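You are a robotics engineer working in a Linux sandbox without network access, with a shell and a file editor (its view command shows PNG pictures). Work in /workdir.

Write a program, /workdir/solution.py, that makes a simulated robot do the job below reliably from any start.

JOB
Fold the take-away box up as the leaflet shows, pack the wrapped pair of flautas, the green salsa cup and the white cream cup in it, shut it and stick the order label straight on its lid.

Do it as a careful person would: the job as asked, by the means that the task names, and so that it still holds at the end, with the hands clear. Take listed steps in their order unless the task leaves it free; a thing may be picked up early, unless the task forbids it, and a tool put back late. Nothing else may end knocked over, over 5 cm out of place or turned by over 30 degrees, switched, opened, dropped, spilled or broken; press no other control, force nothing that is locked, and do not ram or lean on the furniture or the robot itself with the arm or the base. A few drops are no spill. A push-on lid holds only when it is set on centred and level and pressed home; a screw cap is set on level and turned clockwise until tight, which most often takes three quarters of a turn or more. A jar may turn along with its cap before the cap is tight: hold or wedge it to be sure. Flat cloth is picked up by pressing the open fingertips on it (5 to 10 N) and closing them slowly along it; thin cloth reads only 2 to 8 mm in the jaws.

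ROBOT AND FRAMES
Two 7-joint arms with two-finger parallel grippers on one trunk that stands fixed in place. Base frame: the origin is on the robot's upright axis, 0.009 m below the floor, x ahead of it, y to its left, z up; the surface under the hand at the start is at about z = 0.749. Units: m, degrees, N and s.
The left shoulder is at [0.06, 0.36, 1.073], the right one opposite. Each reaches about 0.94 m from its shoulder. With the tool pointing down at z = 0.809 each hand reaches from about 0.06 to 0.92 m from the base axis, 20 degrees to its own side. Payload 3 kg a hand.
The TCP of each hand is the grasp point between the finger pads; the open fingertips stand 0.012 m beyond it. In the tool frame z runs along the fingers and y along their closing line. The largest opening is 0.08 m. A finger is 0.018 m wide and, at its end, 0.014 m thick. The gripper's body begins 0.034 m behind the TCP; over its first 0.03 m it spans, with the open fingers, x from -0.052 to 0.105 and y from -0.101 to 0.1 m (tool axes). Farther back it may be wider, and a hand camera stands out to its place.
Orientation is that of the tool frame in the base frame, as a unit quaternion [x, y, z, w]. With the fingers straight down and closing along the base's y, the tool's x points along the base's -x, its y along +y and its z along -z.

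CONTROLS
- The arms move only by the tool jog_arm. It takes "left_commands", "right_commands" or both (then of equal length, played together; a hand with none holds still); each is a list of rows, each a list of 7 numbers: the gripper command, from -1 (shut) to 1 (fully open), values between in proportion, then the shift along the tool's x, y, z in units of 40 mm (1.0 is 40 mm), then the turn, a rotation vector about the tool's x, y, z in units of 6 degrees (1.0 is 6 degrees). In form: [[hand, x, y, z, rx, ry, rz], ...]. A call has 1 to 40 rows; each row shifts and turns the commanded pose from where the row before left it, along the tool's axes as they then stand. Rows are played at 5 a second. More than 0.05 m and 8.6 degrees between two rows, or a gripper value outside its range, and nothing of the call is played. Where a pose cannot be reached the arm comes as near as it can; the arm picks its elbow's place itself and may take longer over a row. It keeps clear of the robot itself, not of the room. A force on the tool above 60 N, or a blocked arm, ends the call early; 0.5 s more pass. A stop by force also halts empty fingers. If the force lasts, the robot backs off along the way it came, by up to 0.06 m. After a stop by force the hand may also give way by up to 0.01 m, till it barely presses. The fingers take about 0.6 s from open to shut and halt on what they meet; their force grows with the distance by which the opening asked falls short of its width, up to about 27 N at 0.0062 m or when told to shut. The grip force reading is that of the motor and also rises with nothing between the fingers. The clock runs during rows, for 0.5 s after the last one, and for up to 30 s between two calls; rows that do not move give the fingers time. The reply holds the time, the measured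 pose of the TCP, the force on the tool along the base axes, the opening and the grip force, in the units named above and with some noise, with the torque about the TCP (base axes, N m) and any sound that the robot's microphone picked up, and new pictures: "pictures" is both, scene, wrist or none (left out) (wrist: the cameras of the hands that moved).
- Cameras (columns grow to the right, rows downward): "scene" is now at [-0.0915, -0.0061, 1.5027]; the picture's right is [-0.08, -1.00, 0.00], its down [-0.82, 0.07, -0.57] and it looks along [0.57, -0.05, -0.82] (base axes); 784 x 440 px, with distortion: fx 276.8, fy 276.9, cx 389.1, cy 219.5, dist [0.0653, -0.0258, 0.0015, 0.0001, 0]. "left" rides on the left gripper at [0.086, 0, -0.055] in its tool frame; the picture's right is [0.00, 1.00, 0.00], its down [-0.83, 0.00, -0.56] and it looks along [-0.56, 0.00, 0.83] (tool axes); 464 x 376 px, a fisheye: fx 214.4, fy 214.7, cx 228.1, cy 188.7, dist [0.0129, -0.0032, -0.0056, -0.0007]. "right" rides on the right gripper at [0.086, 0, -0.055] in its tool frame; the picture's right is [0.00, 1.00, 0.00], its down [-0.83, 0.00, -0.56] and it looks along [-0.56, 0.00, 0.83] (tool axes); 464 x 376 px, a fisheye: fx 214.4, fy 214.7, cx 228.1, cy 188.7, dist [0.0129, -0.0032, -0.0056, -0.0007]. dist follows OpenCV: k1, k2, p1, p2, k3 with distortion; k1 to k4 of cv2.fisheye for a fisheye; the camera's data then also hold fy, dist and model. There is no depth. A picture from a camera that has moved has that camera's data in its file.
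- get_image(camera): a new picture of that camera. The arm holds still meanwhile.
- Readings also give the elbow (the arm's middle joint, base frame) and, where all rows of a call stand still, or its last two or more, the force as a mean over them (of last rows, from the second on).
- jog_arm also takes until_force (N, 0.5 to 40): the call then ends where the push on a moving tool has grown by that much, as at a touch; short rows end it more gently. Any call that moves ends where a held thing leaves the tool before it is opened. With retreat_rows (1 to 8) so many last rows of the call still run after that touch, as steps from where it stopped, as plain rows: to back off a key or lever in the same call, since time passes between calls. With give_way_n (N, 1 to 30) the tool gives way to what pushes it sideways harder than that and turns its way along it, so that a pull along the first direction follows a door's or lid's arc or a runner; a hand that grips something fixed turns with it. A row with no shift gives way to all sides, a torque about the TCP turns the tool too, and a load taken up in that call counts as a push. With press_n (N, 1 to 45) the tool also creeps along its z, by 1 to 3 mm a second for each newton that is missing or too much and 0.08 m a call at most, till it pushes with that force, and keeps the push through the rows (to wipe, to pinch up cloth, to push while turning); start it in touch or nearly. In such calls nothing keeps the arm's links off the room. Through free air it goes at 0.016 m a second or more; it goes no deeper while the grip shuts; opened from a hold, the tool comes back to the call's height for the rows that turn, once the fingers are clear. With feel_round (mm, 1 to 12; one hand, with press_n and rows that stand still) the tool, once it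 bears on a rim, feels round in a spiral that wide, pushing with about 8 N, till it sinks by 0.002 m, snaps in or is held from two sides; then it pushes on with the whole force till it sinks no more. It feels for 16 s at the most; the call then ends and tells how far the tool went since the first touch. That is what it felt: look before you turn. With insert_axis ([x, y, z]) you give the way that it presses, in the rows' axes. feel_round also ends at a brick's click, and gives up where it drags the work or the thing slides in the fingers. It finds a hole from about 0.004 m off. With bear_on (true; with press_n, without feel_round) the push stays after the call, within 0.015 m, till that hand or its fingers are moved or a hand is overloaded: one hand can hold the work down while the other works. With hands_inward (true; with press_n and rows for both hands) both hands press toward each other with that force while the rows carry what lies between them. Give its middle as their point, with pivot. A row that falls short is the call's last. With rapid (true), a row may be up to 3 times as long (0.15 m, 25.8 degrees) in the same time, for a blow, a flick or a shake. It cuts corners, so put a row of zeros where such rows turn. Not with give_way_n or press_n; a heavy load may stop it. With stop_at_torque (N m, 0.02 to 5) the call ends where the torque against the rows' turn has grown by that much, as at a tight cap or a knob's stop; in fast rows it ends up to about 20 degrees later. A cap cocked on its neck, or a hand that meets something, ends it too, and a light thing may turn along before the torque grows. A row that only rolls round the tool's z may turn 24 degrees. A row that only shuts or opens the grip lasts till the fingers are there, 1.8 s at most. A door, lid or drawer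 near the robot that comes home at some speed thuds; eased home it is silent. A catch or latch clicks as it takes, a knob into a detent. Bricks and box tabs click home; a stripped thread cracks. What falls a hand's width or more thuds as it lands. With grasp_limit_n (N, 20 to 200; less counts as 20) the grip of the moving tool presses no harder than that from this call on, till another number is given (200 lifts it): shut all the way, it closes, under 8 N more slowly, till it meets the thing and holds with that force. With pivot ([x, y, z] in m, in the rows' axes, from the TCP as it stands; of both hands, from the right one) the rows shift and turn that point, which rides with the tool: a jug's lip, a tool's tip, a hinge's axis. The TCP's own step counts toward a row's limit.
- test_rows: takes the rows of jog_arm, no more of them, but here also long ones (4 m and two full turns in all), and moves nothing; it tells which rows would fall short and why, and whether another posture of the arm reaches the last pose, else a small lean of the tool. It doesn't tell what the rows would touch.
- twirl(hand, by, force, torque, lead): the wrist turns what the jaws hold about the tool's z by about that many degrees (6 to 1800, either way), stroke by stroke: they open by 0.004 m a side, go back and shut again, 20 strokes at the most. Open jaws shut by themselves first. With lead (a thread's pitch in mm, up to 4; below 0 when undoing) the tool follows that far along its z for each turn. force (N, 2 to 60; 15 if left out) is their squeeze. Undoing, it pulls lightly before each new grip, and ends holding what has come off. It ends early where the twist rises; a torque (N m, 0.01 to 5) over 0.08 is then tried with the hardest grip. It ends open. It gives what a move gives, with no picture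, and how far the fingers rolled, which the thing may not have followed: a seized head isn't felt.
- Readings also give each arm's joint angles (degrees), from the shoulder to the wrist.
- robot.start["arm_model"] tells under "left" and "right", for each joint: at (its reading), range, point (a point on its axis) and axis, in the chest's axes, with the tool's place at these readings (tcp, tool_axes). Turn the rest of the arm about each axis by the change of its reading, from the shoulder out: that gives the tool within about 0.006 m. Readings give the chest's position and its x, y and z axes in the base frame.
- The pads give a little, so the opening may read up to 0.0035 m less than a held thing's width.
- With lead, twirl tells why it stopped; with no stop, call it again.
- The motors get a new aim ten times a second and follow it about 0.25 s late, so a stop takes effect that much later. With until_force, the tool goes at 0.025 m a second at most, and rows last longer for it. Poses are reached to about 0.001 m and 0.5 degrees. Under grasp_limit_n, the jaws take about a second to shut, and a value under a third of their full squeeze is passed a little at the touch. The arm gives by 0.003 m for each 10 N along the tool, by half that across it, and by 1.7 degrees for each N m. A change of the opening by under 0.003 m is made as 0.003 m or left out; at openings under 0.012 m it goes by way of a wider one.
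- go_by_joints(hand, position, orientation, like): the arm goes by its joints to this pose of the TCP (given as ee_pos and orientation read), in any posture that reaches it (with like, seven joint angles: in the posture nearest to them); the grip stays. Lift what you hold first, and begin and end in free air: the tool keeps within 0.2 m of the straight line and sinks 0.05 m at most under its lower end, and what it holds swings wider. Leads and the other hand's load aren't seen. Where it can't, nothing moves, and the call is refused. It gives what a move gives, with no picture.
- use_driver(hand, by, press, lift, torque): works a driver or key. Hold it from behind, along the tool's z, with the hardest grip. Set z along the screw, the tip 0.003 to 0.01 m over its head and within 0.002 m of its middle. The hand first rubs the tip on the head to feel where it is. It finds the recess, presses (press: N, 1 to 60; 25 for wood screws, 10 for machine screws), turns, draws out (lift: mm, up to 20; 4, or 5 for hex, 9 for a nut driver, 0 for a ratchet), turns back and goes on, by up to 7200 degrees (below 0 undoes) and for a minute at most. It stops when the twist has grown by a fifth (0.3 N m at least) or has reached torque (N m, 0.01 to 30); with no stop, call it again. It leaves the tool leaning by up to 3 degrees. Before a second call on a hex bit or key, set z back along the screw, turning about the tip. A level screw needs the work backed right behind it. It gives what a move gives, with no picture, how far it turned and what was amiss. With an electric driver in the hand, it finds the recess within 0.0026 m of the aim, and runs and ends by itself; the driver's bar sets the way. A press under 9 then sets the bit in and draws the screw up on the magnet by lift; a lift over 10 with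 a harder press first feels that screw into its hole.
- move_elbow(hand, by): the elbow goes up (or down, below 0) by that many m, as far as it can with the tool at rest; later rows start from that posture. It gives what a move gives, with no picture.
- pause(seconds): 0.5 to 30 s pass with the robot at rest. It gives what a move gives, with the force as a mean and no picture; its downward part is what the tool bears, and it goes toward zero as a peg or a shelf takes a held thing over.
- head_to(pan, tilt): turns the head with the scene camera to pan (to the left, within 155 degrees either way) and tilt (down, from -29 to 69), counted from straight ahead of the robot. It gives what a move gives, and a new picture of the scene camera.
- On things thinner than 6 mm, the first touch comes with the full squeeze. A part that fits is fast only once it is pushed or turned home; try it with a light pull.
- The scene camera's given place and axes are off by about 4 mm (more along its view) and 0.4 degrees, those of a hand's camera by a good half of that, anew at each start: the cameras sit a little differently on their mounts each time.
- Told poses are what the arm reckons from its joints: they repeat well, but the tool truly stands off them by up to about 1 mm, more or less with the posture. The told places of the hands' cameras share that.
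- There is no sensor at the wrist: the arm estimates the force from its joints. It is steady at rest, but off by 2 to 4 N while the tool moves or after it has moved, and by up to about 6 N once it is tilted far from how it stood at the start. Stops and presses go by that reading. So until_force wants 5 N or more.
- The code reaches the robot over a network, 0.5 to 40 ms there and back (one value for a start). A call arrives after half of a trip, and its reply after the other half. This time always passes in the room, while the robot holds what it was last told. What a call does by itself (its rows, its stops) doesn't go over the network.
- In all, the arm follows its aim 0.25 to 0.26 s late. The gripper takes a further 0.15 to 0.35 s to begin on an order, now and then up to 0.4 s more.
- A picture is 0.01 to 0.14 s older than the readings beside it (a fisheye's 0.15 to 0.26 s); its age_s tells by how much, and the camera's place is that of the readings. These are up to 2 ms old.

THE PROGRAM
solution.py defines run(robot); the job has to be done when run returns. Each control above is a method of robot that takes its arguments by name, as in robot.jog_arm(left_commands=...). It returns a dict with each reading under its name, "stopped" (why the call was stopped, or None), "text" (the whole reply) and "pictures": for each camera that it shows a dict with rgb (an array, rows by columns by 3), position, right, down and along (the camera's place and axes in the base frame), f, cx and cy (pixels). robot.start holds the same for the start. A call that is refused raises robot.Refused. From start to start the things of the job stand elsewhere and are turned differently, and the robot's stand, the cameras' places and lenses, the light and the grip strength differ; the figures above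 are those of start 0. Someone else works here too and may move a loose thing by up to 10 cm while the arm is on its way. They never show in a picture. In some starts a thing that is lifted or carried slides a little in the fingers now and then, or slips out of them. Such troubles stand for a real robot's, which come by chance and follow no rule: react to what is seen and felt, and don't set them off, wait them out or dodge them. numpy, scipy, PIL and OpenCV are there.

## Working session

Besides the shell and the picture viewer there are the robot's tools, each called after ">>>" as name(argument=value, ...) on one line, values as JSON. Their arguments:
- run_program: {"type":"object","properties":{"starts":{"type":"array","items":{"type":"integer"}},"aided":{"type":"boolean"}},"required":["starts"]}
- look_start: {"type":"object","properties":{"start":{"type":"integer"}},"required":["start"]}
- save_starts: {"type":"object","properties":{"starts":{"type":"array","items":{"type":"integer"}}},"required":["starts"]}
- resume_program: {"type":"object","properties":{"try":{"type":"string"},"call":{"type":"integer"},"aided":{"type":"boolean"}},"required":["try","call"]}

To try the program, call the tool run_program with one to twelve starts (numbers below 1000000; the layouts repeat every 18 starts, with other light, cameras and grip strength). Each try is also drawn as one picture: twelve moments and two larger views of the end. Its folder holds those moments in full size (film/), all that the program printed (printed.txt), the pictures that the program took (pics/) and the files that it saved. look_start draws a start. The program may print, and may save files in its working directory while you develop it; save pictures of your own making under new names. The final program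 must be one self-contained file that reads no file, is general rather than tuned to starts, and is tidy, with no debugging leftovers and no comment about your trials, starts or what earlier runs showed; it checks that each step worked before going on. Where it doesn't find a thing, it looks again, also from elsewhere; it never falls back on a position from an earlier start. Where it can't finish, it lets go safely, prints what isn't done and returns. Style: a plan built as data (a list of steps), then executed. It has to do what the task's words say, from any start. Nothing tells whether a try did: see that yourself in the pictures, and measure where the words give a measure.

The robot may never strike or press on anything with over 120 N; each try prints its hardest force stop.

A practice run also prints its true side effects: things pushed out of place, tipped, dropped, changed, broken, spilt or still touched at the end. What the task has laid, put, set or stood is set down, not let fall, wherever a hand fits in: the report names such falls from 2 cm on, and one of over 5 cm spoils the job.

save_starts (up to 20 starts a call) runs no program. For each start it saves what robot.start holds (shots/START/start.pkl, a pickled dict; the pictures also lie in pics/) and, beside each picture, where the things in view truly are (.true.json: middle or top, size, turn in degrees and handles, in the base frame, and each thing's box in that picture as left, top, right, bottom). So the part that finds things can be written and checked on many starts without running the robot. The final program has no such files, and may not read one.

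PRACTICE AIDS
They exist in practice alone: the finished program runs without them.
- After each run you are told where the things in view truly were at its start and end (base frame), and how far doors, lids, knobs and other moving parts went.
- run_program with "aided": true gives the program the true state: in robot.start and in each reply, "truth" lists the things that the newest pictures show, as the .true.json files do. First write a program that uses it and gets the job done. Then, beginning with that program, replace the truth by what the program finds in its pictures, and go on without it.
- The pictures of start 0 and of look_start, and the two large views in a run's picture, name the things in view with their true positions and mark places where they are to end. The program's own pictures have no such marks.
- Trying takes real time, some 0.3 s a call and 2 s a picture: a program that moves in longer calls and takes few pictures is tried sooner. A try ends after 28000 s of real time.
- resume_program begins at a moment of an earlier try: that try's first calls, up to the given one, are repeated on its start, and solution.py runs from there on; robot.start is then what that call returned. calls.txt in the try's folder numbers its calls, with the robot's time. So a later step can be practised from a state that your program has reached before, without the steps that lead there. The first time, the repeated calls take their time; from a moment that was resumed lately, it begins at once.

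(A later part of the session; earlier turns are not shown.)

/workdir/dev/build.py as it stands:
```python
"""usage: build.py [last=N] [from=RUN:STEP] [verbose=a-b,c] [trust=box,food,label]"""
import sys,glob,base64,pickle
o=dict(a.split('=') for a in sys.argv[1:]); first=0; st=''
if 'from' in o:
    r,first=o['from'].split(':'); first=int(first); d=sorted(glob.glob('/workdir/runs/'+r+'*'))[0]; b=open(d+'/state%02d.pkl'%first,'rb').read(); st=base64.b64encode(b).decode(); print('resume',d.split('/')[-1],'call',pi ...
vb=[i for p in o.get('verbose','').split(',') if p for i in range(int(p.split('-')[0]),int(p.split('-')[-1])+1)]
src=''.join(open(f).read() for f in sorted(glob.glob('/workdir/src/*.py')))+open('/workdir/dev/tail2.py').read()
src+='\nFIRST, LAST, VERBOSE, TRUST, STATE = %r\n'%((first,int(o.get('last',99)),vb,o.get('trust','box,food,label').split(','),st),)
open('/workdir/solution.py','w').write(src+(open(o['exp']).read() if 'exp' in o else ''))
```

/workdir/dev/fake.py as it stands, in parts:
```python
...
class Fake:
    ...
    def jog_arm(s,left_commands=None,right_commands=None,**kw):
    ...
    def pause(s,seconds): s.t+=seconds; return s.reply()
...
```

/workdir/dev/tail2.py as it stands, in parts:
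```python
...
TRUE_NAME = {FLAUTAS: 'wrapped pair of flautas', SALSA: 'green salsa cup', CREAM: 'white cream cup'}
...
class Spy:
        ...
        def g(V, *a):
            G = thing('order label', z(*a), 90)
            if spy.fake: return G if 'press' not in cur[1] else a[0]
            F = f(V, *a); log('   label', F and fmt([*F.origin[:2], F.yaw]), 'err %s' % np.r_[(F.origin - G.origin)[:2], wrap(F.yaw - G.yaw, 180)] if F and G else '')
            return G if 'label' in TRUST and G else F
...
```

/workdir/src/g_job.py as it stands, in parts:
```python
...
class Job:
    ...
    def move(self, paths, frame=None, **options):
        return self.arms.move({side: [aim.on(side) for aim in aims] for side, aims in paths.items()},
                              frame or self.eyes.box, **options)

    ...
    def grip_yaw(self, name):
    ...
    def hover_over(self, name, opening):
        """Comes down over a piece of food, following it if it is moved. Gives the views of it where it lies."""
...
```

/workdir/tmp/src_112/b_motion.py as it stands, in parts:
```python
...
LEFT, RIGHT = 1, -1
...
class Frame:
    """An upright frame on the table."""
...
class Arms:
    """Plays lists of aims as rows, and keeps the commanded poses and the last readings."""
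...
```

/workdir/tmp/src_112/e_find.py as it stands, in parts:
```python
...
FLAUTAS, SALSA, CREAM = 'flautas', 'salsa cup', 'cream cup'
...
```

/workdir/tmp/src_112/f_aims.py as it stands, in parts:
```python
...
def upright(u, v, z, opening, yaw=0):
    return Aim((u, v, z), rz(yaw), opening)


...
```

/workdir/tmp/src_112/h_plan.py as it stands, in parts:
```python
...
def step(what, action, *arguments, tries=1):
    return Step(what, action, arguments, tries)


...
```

```bash
cd /workdir && for s in 36 21; do cut -d' ' -f1-5 runs/120_start$s/f.txt | tr '\n' ';'; echo; done; python - <<'E'
import numpy as np,glob
for s in sorted(glob.glob('runs/120_*')):
    a=np.loadtxt(s+'/g.txt')
    D,o=a[:,0],a[:,1]; ws=a[:,2:6]+[0,4,8,12]; p=ws.mean(1)-12
    t=p+np.round(o-p); w,g=a[:,9],a[:,10]; w1,g1=a[:,6],a[:,7]
    print(s,len(a))
    i=np.argsort(t-o)
    print(' '.join('%+.2f:%.1f/%.1f/%.0f'%(t[k]-o[k],D[k]-t[k],w[k]-t[k],max(g[k],g1[k])) for k in i))
E
```

```text
49.30 49.3/0.6 dt 1.90 67.0;48.50 48.5/1.1 dt 1.90 67.2;48.75 48.8/1.2 dt 1.90 67.5;49.10 49.0/0.6 dt 1.70 66.9;49.30 49.3/0.8 dt 2.00 67.0;48.50 48.5/1.2 dt 1.80 67.2;48.75 48.8/1.2 dt 1.90 67.5;49.10 49.0/0.5 dt 1.70 66.9;48.30 48.3/0.9 dt 1.70 67.0;48.70 48.6/0.7 dt 1.90 67.4;47.95 47.4/3.1 dt 2.10 66.7;48.70 49.0/1.7 dt 1.90 67.4;48.10 48.3/1.9 dt 1.90 66.9;48.65 48.6/1.6 dt 1.90 67.4;47.95 47.4/2.6 dt 2.20 66.7;48.70 48.8/0.7 dt 1.70 67.4;48.20 48.3/1.4 dt 1.70 66.9;47.65 47.8/1.8 dt 1.90 67.4;48.20 48.3/1.2 dt 2.00 66.9;47.65 47.8/1.9 dt 1.90 67.4;48.20 48.3/1.5 dt 1.70 66.9;47.65 47.8/1.6 dt 2.20 67.4;48.20 48.3/1.0 dt 2.10 66.9;47.65 47.8/1.9 dt 1.90 67.4;47.20 46.7/4.3 dt 2.00 66.9;46.95 46.7/0.0 dt 2.10 66.7;46.95 46.7/0.0 dt 1.90 66.7;probe 47.95 47.7/0.0 dt 1.90;probe 46.95 46.7/0.0 dt 2.00;probe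 45.95 45.8/0.0 dt 1.80;probe 44.95 44.6/0.1 dt 1.70;probe 43.95 43.7/0.1 dt 1.70;probe 42.95 43.0/1.6 dt 1.80;probe 42.40 42.6/1.5 dt 2.00;probe 41.75 41.9/1.2 dt 1.70;probe 40.20 40.6/0.0 dt 1.90;probe 38.90 38.6/0.0 dt 1.90;
48.35 48.2/1.4 dt 1.90 67.0;48.55 48.5/0.5 dt 1.90 67.2;48.80 48.6/1.6 dt 1.70 67.5;49.00 49.0/1.3 dt 1.70 66.7;48.35 48.3/1.0 dt 1.70 67.0;48.60 48.6/1.3 dt 1.90 67.3;48.85 49.0/1.9 dt 1.70 66.5;49.25 49.2/1.3 dt 1.90 66.9;48.60 48.7/1.7 dt 1.90 67.3;48.00 47.9/1.3 dt 2.00 66.7;48.25 48.3/1.2 dt 1.90 66.9;48.70 48.7/1.7 dt 1.70 67.4;48.00 48.1/1.8 dt 1.90 66.7;48.40 48.4/1.1 dt 1.90 67.1;48.70 48.7/1.5 dt 1.90 67.4;48.10 48.1/2.2 dt 1.90 66.8;47.55 47.6/2.0 dt 2.20 67.2;47.85 47.9/1.6 dt 1.90 66.5;48.25 48.2/1.2 dt 1.90 66.9;47.55 47.6/2.3 dt 2.30 67.2;47.85 48.0/1.8 dt 1.90 66.5;48.25 48.3/1.3 dt 1.70 66.9;47.60 47.7/1.4 dt 2.20 67.3;48.00 48.0/1.8 dt 1.90 66.7;47.35 47.5/2.5 dt 2.20 67.0;47.80 47.9/1.0 dt 1.90 67.5;47.10 47.3/2.1 dt 1.90 66.8;47.60 47.7/1.9 dt 2.10 67.3;47.00 47.2/2.2 dt 1.90 66.7;47.55 47.6/2.1 dt 1.90 67.2;46.85 47.2/2.5 dt 1.90 66.5;47.55 47.6/2.1 dt 1.70 67.2;probe 47.85 47.9/1.7 dt 1.90;probe 47.25 47.4/2.5 dt 2.10;probe 46.70 47.0/3.2 dt 2.00;probe 45.35 46.1/5.4 dt 1.90;probe 44.40 45.3/5.0 dt 1.90;probe 43.60 44.5/5.5 dt 1.90;probe 41.85 43.0/5.9 dt 1.90;probe 41.35 42.3/6.8 dt 1.90;probe 40.70 41.9/7.1 dt 2.10;probe 39.25 40.5/7.0 dt 1.90;
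runs/120_start21 70
-0.48:2.9/1.2/9 -0.48:2.3/-1.6/35 -0.46:3.2/1.6/8 -0.42:1.9/0.9/5 -0.42:2.9/1.5/7 -0.42:2.4/1.2/6 -0.39:2.9/1.5/7 -0.36:2.9/1.5/7 -0.31:2.4/1.2/6 -0.27:2.9/1.5/7 -0.27:2.8/1.4/6 -0.27:2.8/1.4/7 -0.23:1.7/0.8/4 -0.22:2.8/1.1/8 -0.21:2.9/1.5/7 -0.21:2.4/1.2/6 -0.20:1.9/1.0/5 -0.20:2.8/1.0/9 -0.18:3.0/1.5/8 -0.18:1.7/0.9/4 -0.16:1.8/0.4/7 -0.15:1.8/0.9/4 -0.13:3.2/1.6/8 -0.10:1.6/0.8/4 -0.08:2.9/1.0/10 -0.08:1.4/0.7/4 -0.07:2.9/1.1/9 -0.05:2.6/0.8/9 -0.05:2.4/0.7/8 -0.02:1.8/-2.1/36 -0.02:1.7/-2.2/35 +0.00:2.8/-1.3/39 +0.03:1.9/-2.0/36 +0.04:2.8/1.0/10 +0.04:2.9/1.0/10 +0.06:3.1/1.0/11 +0.06:2.7/-0.4/9 +0.07:2.9/1.0/10 +0.08:2.2/0.6/8 +0.08:2.7/-1.4/38 +0.12:1.9/0.3/8 +0.12:2.9/1.0/10 +0.12:1.7/-2.2/36 +0.12:2.2/0.8/7 +0.13:2.7/0.9/10 +0.16:1.8/-2.2/36 +0.20:2.4/0.6/9 +0.20:2.7/1.1/8 +0.21:2.9/0.9/11 +0.23:1.1/-2.8/34 +0.25:1.1/-2.7/34 +0.29:1.3/-2.6/34 +0.31:2.5/0.7/9 +0.32:1.9/0.6/6 +0.32:1.8/0.2/8 +0.33:2.5/0.7/9 +0.36:1.6/-2.3/36 +0.38:1.5/-2.4/36 +0.40:1.8/0.5/6 +0.40:1.9/0.2/8 +0.40:0.9/-2.9/34 +0.42:2.0/0.3/9 +0.43:1.6/-0.1/8 +0.44:2.0/0.5/7 +0.45:1.4/-2.5/35 +0.45:2.6/0.5/12 +0.46:1.6/-0.1/9 +0.47:1.2/-2.7/34 +0.48:1.4/-2.5/36 +0.49:1.4/0.2/6
runs/120_start36 70
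-0.50:3.4/1.2/6 -0.48:2.9/1.2/4 -0.48:1.8/0.8/2 -0.47:1.8/0.6/2 -0.42:2.9/1.2/4 -0.42:2.4/1.0/3 -0.40:2.1/0.7/3 -0.40:2.2/0.8/3 -0.38:2.4/0.9/3 -0.38:3.4/1.6/5 -0.37:3.2/1.4/4 -0.36:3.1/1.4/5 -0.35:2.2/0.8/3 -0.34:3.1/1.4/5 -0.33:3.4/1.6/6 -0.33:2.0/0.6/3 -0.32:3.1/1.3/4 -0.31:2.2/0.8/3 -0.29:3.4/1.6/5 -0.28:3.1/-1.3/26 -0.27:2.9/1.2/4 -0.27:2.2/0.8/3 -0.26:3.2/1.4/5 -0.24:2.8/1.0/6 -0.18:2.4/-2.2/24 -0.18:3.0/0.8/6 -0.16:2.1/0.7/3 -0.13:3.1/0.8/7 -0.12:2.4/0.7/4 -0.11:2.1/-2.1/23 -0.08:1.6/-0.6/5 -0.08:2.4/-2.0/25 -0.07:2.6/-1.8/25 -0.05:3.2/1.0/6 -0.04:1.6/-0.6/5 -0.01:2.1/-2.3/25 +0.02:2.4/-2.0/24 +0.06:2.8/1.0/9 +0.07:1.6/-2.6/23 +0.07:1.4/-0.8/6 +0.08:1.8/-2.6/23 +0.08:1.6/-2.6/23 +0.10:2.2/-2.4/24 +0.15:2.2/-2.2/25 +0.15:1.2/-1.0/6 +0.20:2.4/-2.2/28 +0.20:1.1/-0.6/6 +0.22:1.6/-2.5/25 +0.23:2.4/-2.2/28 +0.23:2.8/0.3/5 +0.24:2.2/-2.2/24 +0.27:1.4/-3.0/22 +0.28:1.2/-0.8/6 +0.28:1.2/-0.8/6 +0.29:2.4/0.2/6 +0.29:1.9/-2.2/25 +0.31:2.2/-2.0/25 +0.34:2.2/-2.2/26 +0.35:1.8/-2.4/24 +0.40:1.4/-2.7/24 +0.40:2.2/-2.2/26 +0.41:2.4/0.6/9 +0.41:1.6/-2.5/25 +0.42:1.8/0.4/4 +0.43:2.4/0.2/6 +0.43:2.4/0.2/6 +0.43:2.4/0.2/6 +0.44:1.6/0.1/3 +0.46:2.1/-0.1/6 +0.48:1.4/-3.0/23
```

```bash
cd /workdir && cat > tmp/an120.py <<'E'
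import numpy as np,glob,collections
for s in sorted(glob.glob('runs/114_*')+glob.glob('runs/120_*')):
    a=np.loadtxt(s+'/g.txt')
    vals=np.r_[a[:,2:6].ravel(),a[:,6],a[:,9]]
    qs=np.arange(0.15,0.6,0.00005)
    sc=np.abs(np.exp(2j*np.pi*vals[:,None]/qs).mean(0))
    best=np.argsort(-sc)[:400]; seen=[]
    for b in best:
        if all(abs(qs[b]-x)>0.004 for x in seen): seen.append(qs[b])
    print(s,[('%.4f'%q,'%.2f'%sc[np.argmin(abs(qs-q))],'%.2f'%(np.angle(np.exp(2j*np.pi*vals/q).mean())/2/np.pi)) for q in seen[:4]])
    print('   ',sorted(collections.Counter(np.round(a[:,5],1).tolist()).items()))
    print('   ',sorted(collections.Counter(np.round(a[:,9],1).tolist()).items()))
E
python tmp/an120.py
```

```text
runs/114_start26 [('0.3103', '0.84', '-0.27'), ('0.2861', '0.63', '0.16'), ('0.1537', '0.63', '-0.20'), ('0.3045', '0.52', '0.18')]
    [(62.6, 27), (62.9, 20), (63.2, 47), (63.5, 35), (63.9, 1)]
    [(53.3, 1), (53.6, 5), (53.9, 2), (56.1, 9), (56.4, 36), (56.7, 11), (57.0, 21), (57.3, 23), (57.7, 16), (58.0, 4), (65.7, 2)]
runs/114_start3 [('0.1896', '0.50', '0.50'), ('0.2115', '0.50', '0.50'), ('0.2377', '0.46', '0.25'), ('0.1726', '0.46', '-0.30')]
    [(53.6, 22), (53.8, 21), (54.0, 24), (54.1, 20), (54.3, 37), (54.5, 5), (54.9, 1)]
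    [(46.4, 22), (48.1, 6), (48.3, 5), (48.5, 24), (48.6, 15), (48.8, 25), (49.0, 23), (49.2, 9), (49.4, 1)]
runs/114_start31 [('0.3598', '0.87', '0.09'), ('0.3922', '0.63', '0.38'), ('0.4393', '0.58', '-0.10'), ('0.3050', '0.57', '0.00')]
    [(55.4, 15), (55.8, 45), (56.2, 64), (56.5, 5), (56.9, 1)]
    [(47.9, 25), (48.2, 4), (49.7, 18), (50.0, 45), (50.4, 14), (50.8, 22), (51.1, 2)]
runs/120_start21 [('0.2499', '0.32', '0.48'), ('0.1667', '0.32', '-0.45'), ('0.4998', '0.28', '0.31'), ('0.2663', '0.26', '0.22')]
    [(53.5, 2), (53.6, 9), (53.7, 2), (53.8, 5), (53.9, 3), (54.0, 3), (54.1, 19), (54.2, 12), (54.3, 8), (54.5, 7)]
    [(45.9, 2), (46.0, 1), (46.1, 12), (46.2, 2), (46.9, 1), (47.9, 2), (48.0, 1), (48.1, 4), (48.2, 8), (48.3, 7), (48.4, 6), (48.5, 2), (48.6, 9), (48.7, 2), (48.8, 4), (49.0, 1), (49.1, 3), (49.2, 2), (49.3, 1)]
runs/120_start36 [('0.2000', '0.52', '0.00'), ('0.2663', '0.46', '0.30'), ('0.1601', '0.46', '-0.27'), ('0.2504', '0.40', '-0.06')]
    [(61.4, 4), (61.6, 18), (61.8, 16), (61.9, 11), (62.1, 6), (62.2, 8), (62.4, 4), (62.6, 3)]
    [(53.4, 4), (53.6, 12), (53.8, 5), (53.9, 4), (55.5, 1), (55.7, 1), (55.8, 12), (56.0, 2), (56.2, 9), (56.3, 7), (56.5, 2), (56.6, 9), (56.8, 1), (57.0, 1)]
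```

```bash
cd /workdir && cat > tmp/an121.py <<'E'
import numpy as np,glob,collections
for s in sorted(glob.glob('runs/114_*')+glob.glob('runs/120_*')):
    a=np.loadtxt(s+'/g.txt')
    D,o=a[:,0],a[:,1]; ws=a[:,2:6]+[0,4,8,12]; p=(ws.min(1)+ws.max(1))/2-12
    t=p+np.round(o-p); w=a[:,9]; g=np.maximum(a[:,10],a[:,7])
    m=(t-o<-.25)&(t-o>-.4)&(g<13)
    c=np.polyfit((D-t)[m],g[m],1); cw=np.polyfit((D-t)[m],(w-t)[m],1)
    t0=p+np.floor(o-p+.25)
    rg=g-np.polyval(c,D-t0); rw=w-t0-np.polyval(cw,D-t0)
    safe=(abs(rg)<1.3)&(abs(rw)<.3); ev=(rg>2.5)|(rw<-.6)
    res=[]
    for Q in np.arange(.1,1.01,.0002):
        for b in np.arange(-.3,.31,.05):
            for ph in (0,.25,.5,.75):
                oq=(np.round(o/Q+ph)-ph)*Q
                x=(oq-p+b)%1
                pred=x<.5
                res.append(((pred&ev).sum()+(~pred&safe).sum(),Q,b,ph))
    res.sort()
    base=min((((o-p+b)%1<.5)&ev).sum()+(~((o-p+b)%1<.5)&safe).sum() for b in np.arange(-.3,.31,.05))
    print(s,safe.sum(),ev.sum(),len(o),'base',base,[(int(r[0]),round(r[1],4),round(r[2],2),r[3]) for r in res[:5]])
    r=a[:,5]
    for name,ref in (('p',p),('last',r)):
        x=(o-ref+.25)%1-.25; i=np.argsort(x)
        print('  ',name,''.join(('|' if k and (x[i[k-1]]<0<=x[j] or x[i[k-1]]<.5<=x[j]) else '')+('.' if safe[j] else 'E' if ev[j] else '?') for k,j in enumerate(i)))
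E
python tmp/an121.py
```

```text
runs/114_start26 50 68 130 base 17 [(11, np.float64(0.1418), np.float64(-0.0), 0.5), (12, np.float64(0.1396), np.float64(-0.0), 0.25), (12, np.float64(0.1402), np.float64(-0.0), 0), (12, np.float64(0.141), np.float64(-0.0), 0.25), (12, np.float64(0.1416), np.float64(-0.0), 0)]
   p EEEEEEEEE.EEEEEEEEEEEEEEEEEEEEEE?EEE|??..EEE?E?E...E...........?..?...??.........?..........EE..?E....EEEE|.EE.EE.EEEEEEEEEEEEEE?EEE
   last EEEEEEEEEEEEEEEEEEE?EEEE.EEEE.E|E.EE..EE?E..?.EE.?E?E.?..........?...?.....?......?.?......E..E.EEE..EE.|EEEEEEE.E.EEEEEEEEE.EEEEEE?
runs/114_start3 95 23 130 base 36 [(24, np.float64(0.6), np.float64(-0.2), 0.75), (24, np.float64(0.6038), np.float64(-0.15), 0.25), (24, np.float64(0.6056), np.float64(-0.15), 0.5), (24, np.float64(0.6076), np.float64(-0.15), 0.75), (24, np.float64(0.6114), np.float64(-0.15), 0.25)]
   p ??EEEEEE.???...E.??.E?.E.E.E.?E?...|.E..?...................................................?...|.E....E..EE.E....E...E....E...E.E..
   last ??EE.??EE?...E?EE?.?.EE.?.EE.?.....|.E..?................................................?....E..|...EE.....E...E.E.E.....E..EEE....
runs/114_start31 67 59 130 base 22 [(16, np.float64(0.2184), np.float64(-0.0), 0.5), (17, np.float64(0.1756), np.float64(0.05), 0), (17, np.float64(0.1784), np.float64(0.05), 0.5), (17, np.float64(0.2196), np.float64(-0.0), 0.75), (17, np.float64(0.222), np.float64(-0.0), 0.25)]
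   p EEEEEEE?EEEEEEEEEEEEEEEEEEEEE...EEEEE.|..E..EE........EEE.........................................E..EEEE.?E..E|.E.EE.EE.EEEEEE?.?EE
   last EEE.EEEEEEEEE.EEEEEE..E..E..EEEE....?.EEE.EEE|E..EEE..........E..................EEE..E..E........E...|E.......EEE??E?EEEEE.EEEEEEEE
runs/120_start21 27 36 70 base 16 [(11, np.float64(0.1038), np.float64(-0.05), 0), (11, np.float64(0.1042), np.float64(-0.05), 0.75), (11, np.float64(0.1432), np.float64(-0.05), 0.75), (11, np.float64(0.1444), np.float64(-0.05), 0.5), (11, np.float64(0.1768), np.float64(-0.05), 0.5)]
   p EE?EEE?EEEEEEEEEEE|EEEEE.?.E....E...E.?.........E.?|.EEEEEE.?E?EE...E..E
   last EE?EEE?EEEEEEEEEEEEEE|E.E?.E..EE..?..............EE?E|E.EEE.E.?E?E....EE
runs/120_start36 25 35 70 base 7 [(4, np.float64(0.1002), np.float64(-0.1), 0.75), (4, np.float64(0.1002), np.float64(-0.05), 0.75), (4, np.float64(0.1006), np.float64(-0.1), 0), (4, np.float64(0.1006), np.float64(-0.05), 0), (4, np.float64(0.1012), np.float64(-0.1), 0.25)]
   p EEEEEEEEEEEEEEE|EE?EEEE.?.?E?...E..................?|E?.???.EEEEEEEE?EEE
   last EEEEEEEEEEEEEEE|EE?EEE?E.?.E.?...E.................?|E?.???.EEEEEEEE?EEE
```

```bash
cd /workdir
cat > tmp/e121.py <<'E'
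import time, random
def curve(job):
    A,E,R=job.arms,job.eyes,job.robot
    rnd=random.Random(6); out=open('g.txt','w')
    def rows(ws,dz=0,**k): return R.jog_arm(left_commands=[[w/40-1,0,0,dz*(-1)**i/40,0,0,0] for i,w in enumerate(ws)],**k)
    W=lambda r:1000*r['left_gripper_width']
    def rd(r): return '%.2f %.1f %.2f'%(W(r),r['left_grasp_force'],r['t'])
    E.box.origin[2]=1000*R.all[TRUE_NAME[FLAUTAS]]['foot_top_z'][0]-8
    name=SALSA
    job.hover_over(name,80)
    t=R.all[TRUE_NAME[name]]; D=round(1000*t['size'][1]); spot=Frame(*E.food[name].origin[:2],1000*t['foot_top_z'][0],job.grip_yaw(name))
    go=lambda z,w,**k: Arms.move(A,{LEFT:[upright(0,0,z,w)]},spot,**k)
    go(15,D+14,speed=60)
    T={'plain':lambda o:rows([o]*4),
       'next+1':lambda o:rows([o]+[o+1]*5),
       'later+1':lambda o:rows([o]*2+[o+1]*4),
       'next+.6':lambda o:rows([o]+[o+.6]*5),
       'later3+1':lambda o:rows([o]*3+[o+1]*3),
       'moving':lambda o:rows([o]*10,.3),
       'moving+1':lambda o:rows([o]*2+[o+1]*8,.3),
       'moving2':lambda o:rows([o]*2,.3),
       'ramp':lambda o:rows([o+6,o+5,o+4,o+3,o+2,o+1,o,o,o,o],.3),
       'until':lambda o:rows([o]*10,.3,until_force=30)}
    for done in range(8):
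      for k,f in T.items():
        w=W(rows([D+16])); ws=[w]+[W(rows([w-4*i]))+4*i for i in (1,2)]
        p=(min(ws)+max(ws))/2; tg=p+round(D-2-p)
        t0=R.pause(seconds=.5)['t']
        r1=f(tg-.25); r2=R.pause(seconds=1)
        print(k,D,'%.2f'%tg,t0,rd(r1),rd(r2),file=out,flush=True)
    rows([76]); go(80,76)
PLAN=[PLAN[0],step('curve',curve)]
E
python dev/build.py trust= exp=tmp/e121.py; cat > tmp/an122.py <<'E'
import sys,glob,collections
for s in sorted(glob.glob('runs/%s_*'%sys.argv[1])):
    print(s); o=collections.defaultdict(list)
    for l in open(s+'/g.txt'):
        k,*a=l.split(); D,t,t0,w1,g1,t1,w2,g2,t2=map(float,a)
        o[k].append('%.1f/%.1f/%.0f'%(D-t,w2-t,g2)+('' if abs(w1-w2)<.4 else '(%.1f)'%(w1-t))+'@%.1f'%(t1-t0))
    for k,v in o.items(): print('  %-9s'%k,*v)
E
```

```text
(no output)
```

>>> run_program(starts=[36,31], aided=true)

```text
start 36: the program ran to its end; ended at 679 s after 504 calls; force stops 0; side effects: none; picture: runs/121_start36/film.png
truly, at the start (base frame, m): take-away box middle [0.387, -0.082, 0.75], turned -80.0 degrees; wrapped pair of flautas middle [0.486, 0.282, 0.77], turned -81.0 degrees; take-away box inside top [0.391, -0.081, 0.752], turned -80.0 degrees; green salsa cup middle [0.379, 0.308, 0.769], turned -81.0 degrees; white cream cup middle [0.393, 0.223, 0.769], turned -81.0 degrees; order label middle [0.407, -0.47, 0.824], turned -85.0 degrees; pink prep board middle [0.428, 0.272, 0.753], turned -81.0 degrees; take-away box right lid wing middle [0.588, -0.159, 0.75], turned to 0.0 degrees (shut 90.0, open 0.0); box leaflet middle [0.822, -0.069, 0.881], turned -96.0 degrees; take-away box right back ear middle [0.498, -0.187, 0.75], turned to 0.0 degrees (shut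 90.0, open 0.0); take-away box left inner wall middle [0.353, 0.115, 0.75], turned to 0.0 degrees (shut 90.0, open 0.0); striped tortilla cloth middle [0.624, 0.428, 0.767], its own corners [[0.728, 0.387, 0.753], [0.68, 0.469, 0.755], [0.574, 0.402, 0.756], [0.661, 0.422, 0.771]], 19% lying open; take-away box lid middle [0.568, -0.051, 0.75], turned to -0.0 degrees (shut 90.0, open 0.0); take-away box left back ear middle [0.456, 0.054, 0.75], turned to 0.0 degrees (shut 90.0, open 0.0); take-away box left wall top middle [0.359, 0.081, 0.75], turned to 0.0 degrees (shut 90.0, open 0.0); take-away box tuck flap middle [0.655, -0.036, 0.75], turned to -0.0 degrees (shut 90.0, open 0.0)
truly, at the end (base frame, m): take-away box middle [0.387, -0.082, 0.75], turned -80.0 degrees; wrapped pair of flautas middle [0.486, 0.282, 0.77], turned -81.0 degrees; take-away box inside top [0.391, -0.081, 0.752], turned -80.0 degrees; green salsa cup middle [0.379, 0.308, 0.769], turned -80.0 degrees; white cream cup middle [0.393, 0.223, 0.769], turned -81.0 degrees; order label middle [0.407, -0.47, 0.824], turned -85.0 degrees; pink prep board middle [0.428, 0.272, 0.753], turned -81.0 degrees; take-away box right back ear middle [0.498, -0.187, 0.75], turned to 0.0 degrees (shut 90.0, open 0.0); take-away box right wall top middle [0.415, -0.244, 0.75], turned to 0.0 degrees (shut 90.0, open 0.0); take-away box right outer wall middle [0.409, -0.21, 0.75], turned to 0.0 degrees (shut 90.0, open 0.0); take-away box right inner wall middle [0.42, -0.278, 0.75], turned to 0.0 degrees (shut 90.0, open 0.0); take-away box left inner wall middle [0.353, 0.115, 0.75], turned to 0.0 degrees (shut 90.0, open 0.0); take-away box right lid wing middle [0.588, -0.159, 0.75], turned to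 0.0 degrees (shut 90.0, open 0.0); take-away box right front ear middle [0.317, -0.218, 0.75], turned to -0.0 degrees (shut 90.0, open 0.0); take-away box back wall middle [0.478, -0.066, 0.75], turned to -0.0 degrees (shut 90.0, open 0.0); take-away box left wall top middle [0.359, 0.081, 0.75], turned to 0.0 degrees (shut 90.0, open 0.0)
truly, parts that move: take-away box right lid wing turns from 90 (shut) to 0 (open) degrees: 0 at the start, 0 to 0 on the way, 0 at the end; take-away box right back ear turns from 90 (shut) to 0 (open) degrees: 0 at the start, 0 to 0 on the way, 0 at the end; take-away box left inner wall turns from 90 (shut) to 0 (open) degrees: 0 at the start, 0 to 0 on the way, 0 at the end; take-away box lid turns from 90 (shut) to 0 (open) degrees: -0 at the start, -0 to -0 on the way, -0 at the end; take-away box left back ear turns from 90 (shut) to 0 (open) degrees: 0 at the start, 0 to 0 on the way, 0 at the end; take-away box left wall top turns from 90 (shut) to 0 (open) degrees: 0 at the start, 0 to 0 on the way, 0 at the end; take-away box tuck flap turns from 90 (shut) to 0 (open) degrees: -0 at the start, -0 to -0 on the way, -0 at the end; take-away box right inner wall turns from 90 (shut) to 0 (open) degrees: 0 at the start, 0 to 0 on the way, 0 at the end

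start 31: the program ran to its end; ended at 642 s after 504 calls; force stops 0; side effects: none; picture: runs/121_start31/film.png
truly, at the start (base frame, m): take-away box middle [0.533, 0.114, 0.746], turned -134.0 degrees; wrapped pair of flautas middle [0.5, 0.517, 0.765], turned -22.0 degrees; take-away box inside top [0.536, 0.111, 0.748], turned -134.0 degrees; green salsa cup middle [0.428, 0.447, 0.765], turned -22.0 degrees; white cream cup middle [0.502, 0.417, 0.765], turned -22.0 degrees; order label middle [0.533, -0.37, 0.82], turned -63.0 degrees; take-away box right back ear middle [0.515, -0.038, 0.746], turned to 0.0 degrees (shut 90.0, open 0.0); take-away box right lid wing middle [0.591, -0.094, 0.746], turned to 0.0 degrees (shut 90.0, open 0.0); take-away box back wall middle [0.6, 0.05, 0.746], turned to -0.0 degrees (shut 90.0, open 0.0); take-away box right outer wall middle [0.443, 0.02, 0.746], turned to 0.0 degrees (shut 90.0, open 0.0); pink prep board middle [0.48, 0.468, 0.749], turned -22.0 degrees; take-away box lid middle [0.666, -0.013, 0.746], turned to 0.0 degrees (shut 90.0, open 0.0); take-away box right wall top middle [0.419, -0.006, 0.746], turned to 0.0 degrees (shut 90.0, open 0.0); take-away box right inner wall middle [0.396, -0.03, 0.746], turned to 0.0 degrees (shut 90.0, open 0.0); take-away box tuck flap middle [0.73, -0.074, 0.746], turned to -0.0 degrees (shut 90.0, open 0.0); take-away box right front ear middle [0.382, 0.088, 0.746], turned to -0.0 degrees (shut 90.0, open 0.0)
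truly, at the end (base frame, m): take-away box middle [0.533, 0.114, 0.746], turned -134.0 degrees; wrapped pair of flautas middle [0.5, 0.517, 0.765], turned -22.0 degrees; take-away box inside top [0.536, 0.111, 0.748], turned -134.0 degrees; green salsa cup middle [0.428, 0.446, 0.765], turned -24.0 degrees; white cream cup middle [0.502, 0.417, 0.765], turned -22.0 degrees; order label middle [0.533, -0.37, 0.82], turned -63.0 degrees; pink prep board middle [0.48, 0.468, 0.749], turned -22.0 degrees; take-away box right lid wing middle [0.591, -0.094, 0.746], turned to 0.0 degrees (shut 90.0, open 0.0); take-away box right back ear middle [0.515, -0.038, 0.746], turned to 0.0 degrees (shut 90.0, open 0.0); take-away box lid middle [0.666, -0.013, 0.746], turned to 0.0 degrees (shut 90.0, open 0.0); take-away box back wall middle [0.6, 0.05, 0.746], turned to -0.0 degrees (shut 90.0, open 0.0); take-away box tuck flap middle [0.73, -0.074, 0.746], turned to -0.0 degrees (shut 90.0, open 0.0); take-away box left front ear middle [0.551, 0.266, 0.746], turned to -0.0 degrees (shut 90.0, open 0.0); take-away box right outer wall middle [0.443, 0.02, 0.746], turned to 0.0 degrees (shut 90.0, open 0.0); take-away box right wall top middle [0.419, -0.006, 0.746], turned to 0.0 degrees (shut 90.0, open 0.0); take-away box left lid wing middle [0.743, 0.066, 0.746], turned to 0.0 degrees (shut 90.0, open 0.0)
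truly, parts that move: take-away box right back ear turns from 90 (shut) to 0 (open) degrees: 0 at the start, 0 to 0 on the way, 0 at the end; take-away box right lid wing turns from 90 (shut) to 0 (open) degrees: 0 at the start, 0 to 0 on the way, 0 at the end; take-away box back wall turns from 90 (shut) to 0 (open) degrees: -0 at the start, -0 to -0 on the way, -0 at the end; take-away box right outer wall turns from 90 (shut) to 0 (open) degrees: 0 at the start, 0 to 0 on the way, 0 at the end; take-away box lid turns from 90 (shut) to 0 (open) degrees: 0 at the start, 0 to 0 on the way, 0 at the end; take-away box right wall top turns from 90 (shut) to 0 (open) degrees: 0 at the start, 0 to 0 on the way, 0 at the end; take-away box right inner wall turns from 90 (shut) to 0 (open) degrees: 0 at the start, 0 to 0 on the way, 0 at the end; take-away box tuck flap turns from 90 (shut) to 0 (open) degrees: -0 at the start, -0 to -0 on the way, -0 at the end
```

```bash
cd /workdir && python tmp/an122.py 121
```

```text
runs/121_start31
  plain     2.0/-2.1/46@1.3 2.0/-0.3/12@1.2 2.0/-2.1/46@1.3 2.0/-2.1/46@1.3 2.0/-2.1/46@1.3 2.0/-2.1/46@1.2 2.0/-2.1/46@1.4 2.0/-2.1/45@1.3
  next+1    2.0/-0.2/12@2.3 2.2/1.0/3@2.8 2.0/1.1/1@2.3 2.0/-0.3/12@2.3 2.0/0.8/4@1.9 2.0/1.1/0@2.3 2.0/1.1/0@2.3 2.0/1.1/0@2.3
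  later+1   2.2/-1.9/46@1.3 2.0/-2.1/46@1.4 1.5/-0.8/11@1.2 2.2/-1.9/46@1.3 2.2/-1.9/47@1.3 1.5/-0.5/10@2.1 1.5/-0.5/11@2.1 1.5/-0.8/11@1.2
  next+.6   2.0/0.8/4@2.0 2.0/0.8/4@1.9 2.2/1.0/4@1.9 2.0/-0.2/12@2.4 2.0/-0.3/12@2.3 2.0/0.8/4@3.0 2.0/0.8/4@1.9 2.2/-0.0/11@2.3
  later3+1  2.2/-1.9/47@1.2 2.2/-1.9/46@1.2 2.2/-1.9/47@1.2 2.2/-1.9/46@1.3 2.2/-1.9/47@1.3 2.2/-1.9/47@1.1 2.2/1.0/3@2.4 2.2/-1.9/46@1.1
  moving    2.0/-2.1/46@1.2 2.0/-2.1/46@1.2 2.0/-2.1/46@1.1 2.0/-2.1/46@1.3 2.0/-2.1/46@1.3 2.0/-2.1/47@1.2 2.0/-2.1/46@1.3 2.0/-2.1/46@1.1
  moving+1  2.0/-2.1/46@1.3 2.0/-0.3/11@2.9 2.0/-0.3/12@2.8 2.0/-0.3/11@2.7 2.0/-2.1/46@1.3 2.0/-2.1/46@1.3 2.0/1.1/1@3.0 2.0/-0.3/11@2.7
  moving2   2.0/-2.1/46@1.5 2.2/-1.9/47@1.3 2.2/-1.9/47@1.2 2.2/-1.9/46@1.3 2.0/-2.1/46@1.4 2.0/-2.1/46@1.2 1.5/-0.5/10@1.3 2.2/-1.9/47@1.3
  ramp      2.0/-0.3/11@2.7 2.0/0.0/7@3.0 2.0/-2.1/46@2.9 2.0/-0.0/8@3.0 2.0/1.5/0@2.9 2.0/-0.0/7@2.9 2.0/-2.1/46@2.7 2.0/-2.1/46@2.7
  until     2.2/-1.9/47@1.3 2.0/-2.1/46@1.2 2.0/-2.1/46@1.1 2.0/-2.1/45@1.2 1.5/-0.5/10@1.1 2.0/-2.1/45@1.4 2.0/-2.1/46@1.2 2.0/-2.1/46@1.6
runs/121_start36
  plain     2.0/0.5/6@1.7 2.1/0.7/4(-0.5)@1.6 1.8/0.0/5@1.6 1.8/-2.4/24@1.4 1.8/-2.4/23@1.3 2.4/0.6/6@1.5 2.2/0.4/6@1.7 2.2/-2.4/25@1.8
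  next+1    2.4/0.6/8@2.3 2.4/1.4/3@2.9 1.8/0.0/6@2.3 2.2/1.2/3(0.0)@2.9 2.2/1.0/4@1.9 1.9/0.2/5@2.4 1.9/0.9/2@2.0 2.4/1.0/4@1.9
  later+1   1.9/0.4/6@2.2 2.0/0.2/6@2.3 1.8/0.0/6@2.4 2.0/0.3/6@2.3 2.2/0.4/7@2.2 1.8/0.1/5@2.6 2.0/0.3/6@2.1 2.4/0.6/6@2.1
  next+.6   2.4/-1.5/25@2.1 1.8/-2.1/22@3.1 1.8/0.1/5@2.3 1.8/0.9/3@1.9 1.8/0.8/3@1.9 1.8/0.1/5@2.3 1.8/0.1/6@2.3 1.9/0.9/3(-2.3)@3.2
  later3+1  2.0/-2.1/25@1.5 2.2/0.4/6@2.0 1.8/-2.4/24@1.5 1.9/0.2/6@2.3 2.0/1.1/2@2.4 1.8/0.8/0@2.1 1.8/0.1/6@2.3 2.0/0.2/5@2.4
  moving    2.1/-2.1/25@1.3 1.8/0.1/6@2.7 2.2/0.4/6@2.9 1.8/-2.4/23@1.4 1.9/-2.3/24@1.4 1.9/-2.3/23@1.4 1.8/-2.4/23@1.5 1.8/0.0/5@3.1
  moving+1  2.2/0.4/6@3.1 1.8/0.1/6@2.7 1.8/0.1/6@2.7 2.2/0.4/6@3.1 2.2/0.4/6@2.7 2.2/0.4/6@3.1 2.2/0.4/6@3.1 1.8/0.9/2@3.4
  moving2   1.8/0.1/5@1.5 1.8/0.0/6@1.6 1.8/0.1/5@1.1 1.8/-2.4/24@1.5 1.8/0.0/6@1.6 1.8/-2.4/24@1.5 1.8/-2.4/24@1.4 1.9/0.1/6@1.3
  ramp      1.8/0.1/6@2.9 1.8/0.4/4@2.9 1.8/0.1/6@3.4 2.2/0.4/6@3.1 1.8/0.4/4@2.7 2.2/0.4/6@2.9 2.2/-2.4/25@2.7 1.8/0.3/4@2.9
  until     1.8/-2.3/24@1.5 2.4/0.6/6@3.1 1.8/0.1/5@3.2 1.8/0.0/5@2.8 2.4/-2.0/25@1.4 1.8/-2.4/24@1.9 1.6/-2.6/23@1.4 2.4/0.6/6@3.2
```

```bash
cd /workdir && cat > tmp/e122.py <<'E'
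import time, random
def curve(job):
    A,E,R=job.arms,job.eyes,job.robot
    rnd=random.Random(6); out=open('g.txt','w'); out2=open('f.txt','w')
    def rows(ws,**k): return R.jog_arm(left_commands=[[w/40-1,0,0,0,0,0,0] for i,w in enumerate(ws)],**k)
    W=lambda r:1000*r['left_gripper_width']
    E.box.origin[2]=1000*R.all[TRUE_NAME[FLAUTAS]]['foot_top_z'][0]-8
    name=SALSA
    job.hover_over(name,80)
    t=R.all[TRUE_NAME[name]]; D=round(1000*t['size'][1]); spot=Frame(*E.food[name].origin[:2],1000*t['foot_top_z'][0],job.grip_yaw(name))
    go=lambda z,w,**k: Arms.move(A,{LEFT:[upright(0,0,z,w)]},spot,**k)
    go(15,D+14,speed=60)
    for ph in range(3):
        b=W(rows([D+14])); o=[]
        for x in np.arange(.2,.81,.03):
            l=W(rows([b-6+x])); r=W(rows([b])); o.append('%.1f,%.1f'%(l-b+6,r-b))
        print(b,*o,file=out2,flush=True)
        rows([D-rnd.uniform(2,3)]*3)
    for done in range(50):
        b=W(rows([D+19])); c=b; ws=[b]
        for i,d in enumerate((.16,.08,.04,.02)):
            l=W(rows([c-4*(i+1)+.5]))+4*(i+1); up=l>b+.5; ws.append(l-up)
            c+=-d if up else d
            if up: rows([b]) 
        x=rnd.uniform(-.1,.45); tg=c+round(D-2.2-c)
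        rows([b-8])
        r=rows([tg+x]*4)
        print('%.2f %.2f %.1f %.1f %.1f'%(x,c-np.mean(ws),D-tg,W(r)-tg,r['left_grasp_force']),file=out,flush=True)
    rows([76]); go(80,76)
PLAN=[PLAN[0],step('curve',curve)]
E
python dev/build.py trust= exp=tmp/e122.py
```

```text
(no output)
```

>>> run_program(starts=[36,26], aided=true)

```text
start 36: the program ran to its end; ended at 696 s after 605 calls; force stops 0; side effects: none; picture: runs/122_start36/film.png
truly, at the start (base frame, m): take-away box middle [0.387, -0.082, 0.75], turned -80.0 degrees; wrapped pair of flautas middle [0.486, 0.282, 0.77], turned -81.0 degrees; take-away box inside top [0.391, -0.081, 0.752], turned -80.0 degrees; green salsa cup middle [0.379, 0.308, 0.769], turned -81.0 degrees; white cream cup middle [0.393, 0.223, 0.769], turned -81.0 degrees; order label middle [0.407, -0.47, 0.824], turned -85.0 degrees; pink prep board middle [0.428, 0.272, 0.753], turned -81.0 degrees; take-away box right lid wing middle [0.588, -0.159, 0.75], turned to 0.0 degrees (shut 90.0, open 0.0); box leaflet middle [0.822, -0.069, 0.881], turned -96.0 degrees; take-away box right back ear middle [0.498, -0.187, 0.75], turned to 0.0 degrees (shut 90.0, open 0.0); take-away box left inner wall middle [0.353, 0.115, 0.75], turned to 0.0 degrees (shut 90.0, open 0.0); striped tortilla cloth middle [0.624, 0.428, 0.767], its own corners [[0.728, 0.387, 0.753], [0.68, 0.469, 0.755], [0.574, 0.402, 0.756], [0.661, 0.422, 0.771]], 19% lying open; take-away box lid middle [0.568, -0.051, 0.75], turned to -0.0 degrees (shut 90.0, open 0.0); take-away box left back ear middle [0.456, 0.054, 0.75], turned to 0.0 degrees (shut 90.0, open 0.0); take-away box left wall top middle [0.359, 0.081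, 0.75], turned to 0.0 degrees (shut 90.0, open 0.0); take-away box tuck flap middle [0.655, -0.036, 0.75], turned to -0.0 degrees (shut 90.0, open 0.0)
truly, at the end (base frame, m): take-away box middle [0.387, -0.082, 0.75], turned -80.0 degrees; wrapped pair of flautas middle [0.486, 0.282, 0.77], turned -81.0 degrees; take-away box inside top [0.391, -0.081, 0.752], turned -80.0 degrees; green salsa cup middle [0.38, 0.309, 0.769], turned -80.0 degrees; white cream cup middle [0.393, 0.223, 0.769], turned -81.0 degrees; order label middle [0.407, -0.47, 0.824], turned -85.0 degrees; pink prep board middle [0.428, 0.272, 0.753], turned -81.0 degrees; take-away box right back ear middle [0.498, -0.187, 0.75], turned to 0.0 degrees (shut 90.0, open 0.0); take-away box right wall top middle [0.415, -0.244, 0.75], turned to 0.0 degrees (shut 90.0, open 0.0); take-away box right outer wall middle [0.409, -0.21, 0.75], turned to 0.0 degrees (shut 90.0, open 0.0); take-away box right inner wall middle [0.42, -0.278, 0.75], turned to 0.0 degrees (shut 90.0, open 0.0); take-away box left inner wall middle [0.353, 0.115, 0.75], turned to 0.0 degrees (shut 90.0, open 0.0); take-away box right lid wing middle [0.588, -0.159, 0.75], turned to 0.0 degrees (shut 90.0, open 0.0); take-away box right front ear middle [0.317, -0.218, 0.75], turned to -0.0 degrees (shut 90.0, open 0.0); take-away box back wall middle [0.478, -0.066, 0.75], turned to -0.0 degrees (shut 90.0, open 0.0); take-away box left wall top middle [0.359, 0.081, 0.75], turned to 0.0 degrees (shut 90.0, open 0.0)
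truly, parts that move: take-away box right lid wing turns from 90 (shut) to 0 (open) degrees: 0 at the start, 0 to 0 on the way, 0 at the end; take-away box right back ear turns from 90 (shut) to 0 (open) degrees: 0 at the start, 0 to 0 on the way, 0 at the end; take-away box left inner wall turns from 90 (shut) to 0 (open) degrees: 0 at the start, 0 to 0 on the way, 0 at the end; take-away box lid turns from 90 (shut) to 0 (open) degrees: -0 at the start, -0 to -0 on the way, -0 at the end; take-away box left back ear turns from 90 (shut) to 0 (open) degrees: 0 at the start, 0 to 0 on the way, 0 at the end; take-away box left wall top turns from 90 (shut) to 0 (open) degrees: 0 at the start, 0 to 0 on the way, 0 at the end; take-away box tuck flap turns from 90 (shut) to 0 (open) degrees: -0 at the start, -0 to -0 on the way, -0 at the end; take-away box right inner wall turns from 90 (shut) to 0 (open) degrees: 0 at the start, 0 to 0 on the way, 0 at the end

start 26: the program ran to its end; ended at 699 s after 613 calls; force stops 0; side effects: none; picture: runs/122_start26/film.png
truly, at the start (base frame, m): take-away box middle [0.448, -0.156, 0.75], turned -39.0 degrees; wrapped pair of flautas middle [0.579, 0.287, 0.77], turned -91.0 degrees; take-away box inside top [0.45, -0.153, 0.752], turned -39.0 degrees; green salsa cup middle [0.479, 0.327, 0.769], turned -91.0 degrees; white cream cup middle [0.479, 0.25, 0.769], turned -91.0 degrees; order label middle [0.404, -0.467, 0.824], turned -87.0 degrees; take-away box right back ear middle [0.601, -0.161, 0.75], turned to 0.0 degrees (shut 90.0, open 0.0); take-away box right wall top middle [0.577, -0.259, 0.75], turned to 0.0 degrees (shut 90.0, open 0.0); take-away box right outer wall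 middle [0.55, -0.238, 0.75], turned to 0.0 degrees (shut 90.0, open 0.0); take-away box right inner wall middle [0.604, -0.281, 0.75], turned to 0.0 degrees (shut 90.0, open 0.0); take-away box right lid wing middle [0.65, -0.08, 0.75], turned to 0.0 degrees (shut 90.0, open 0.0); take-away box right front ear middle [0.486, -0.304, 0.75], turned to -0.0 degrees (shut 90.0, open 0.0); take-away box back wall middle [0.506, -0.084, 0.75], turned to -0.0 degrees (shut 90.0, open 0.0); take-away box lid middle [0.563, -0.012, 0.75], turned to 0.0 degrees (shut 90.0, open 0.0); take-away box front wall middle [0.39, -0.229, 0.75], turned to 0.0 degrees (shut 90.0, open 0.0); box leaflet middle [0.877, -0.166, 0.882], turned -100.0 degrees
truly, at the end (base frame, m): take-away box middle [0.448, -0.156, 0.75], turned -39.0 degrees; wrapped pair of flautas middle [0.579, 0.287, 0.77], turned -91.0 degrees; take-away box inside top [0.45, -0.153, 0.752], turned -39.0 degrees; green salsa cup middle [0.479, 0.327, 0.769], turned -92.0 degrees; white cream cup middle [0.479, 0.25, 0.769], turned -91.0 degrees; order label middle [0.404, -0.467, 0.824], turned -87.0 degrees; pink prep board middle [0.521, 0.288, 0.753], turned -91.0 degrees; take-away box right front ear middle [0.486, -0.304, 0.75], turned to -0.0 degrees (shut 90.0, open 0.0); take-away box right outer wall middle [0.55, -0.238, 0.75], turned to 0.0 degrees (shut 90.0, open 0.0); take-away box right wall top middle [0.577, -0.259, 0.75], turned to 0.0 degrees (shut 90.0, open 0.0); take-away box right inner wall middle [0.604, -0.281, 0.75], turned to 0.0 degrees (shut 90.0, open 0.0); take-away box front wall middle [0.39, -0.229, 0.75], turned to 0.0 degrees (shut 90.0, open 0.0); take-away box right back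 ear middle [0.601, -0.161, 0.75], turned to 0.0 degrees (shut 90.0, open 0.0); take-away box back wall middle [0.506, -0.084, 0.75], turned to -0.0 degrees (shut 90.0, open 0.0); label feeder middle [0.43, -0.466, 0.786], turned -87.0 degrees; striped tortilla cloth middle [0.722, 0.422, 0.767], its own corners [[0.824, 0.377, 0.753], [0.78, 0.461, 0.756], [0.671, 0.399, 0.757], [0.759, 0.415, 0.771]], 19% lying open
truly, parts that move: take-away box right back ear turns from 90 (shut) to 0 (open) degrees: 0 at the start, 0 to 0 on the way, 0 at the end; take-away box right wall top turns from 90 (shut) to 0 (open) degrees: 0 at the start, 0 to 0 on the way, 0 at the end; take-away box right outer wall turns from 90 (shut) to 0 (open) degrees: 0 at the start, 0 to 0 on the way, 0 at the end; take-away box right inner wall turns from 90 (shut) to 0 (open) degrees: 0 at the start, 0 to 0 on the way, 0 at the end; take-away box right lid wing turns from 90 (shut) to 0 (open) degrees: 0 at the start, 0 to 0 on the way, 0 at the end; take-away box right front ear turns from 90 (shut) to 0 (open) degrees: -0 at the start, -0 to -0 on the way, -0 at the end; take-away box back wall turns from 90 (shut) to 0 (open) degrees: -0 at the start, -0 to -0 on the way, -0 at the end; take-away box lid turns from 90 (shut) to 0 (open) degrees: 0 at the start, 0 to 0 on the way, 0 at the end
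```

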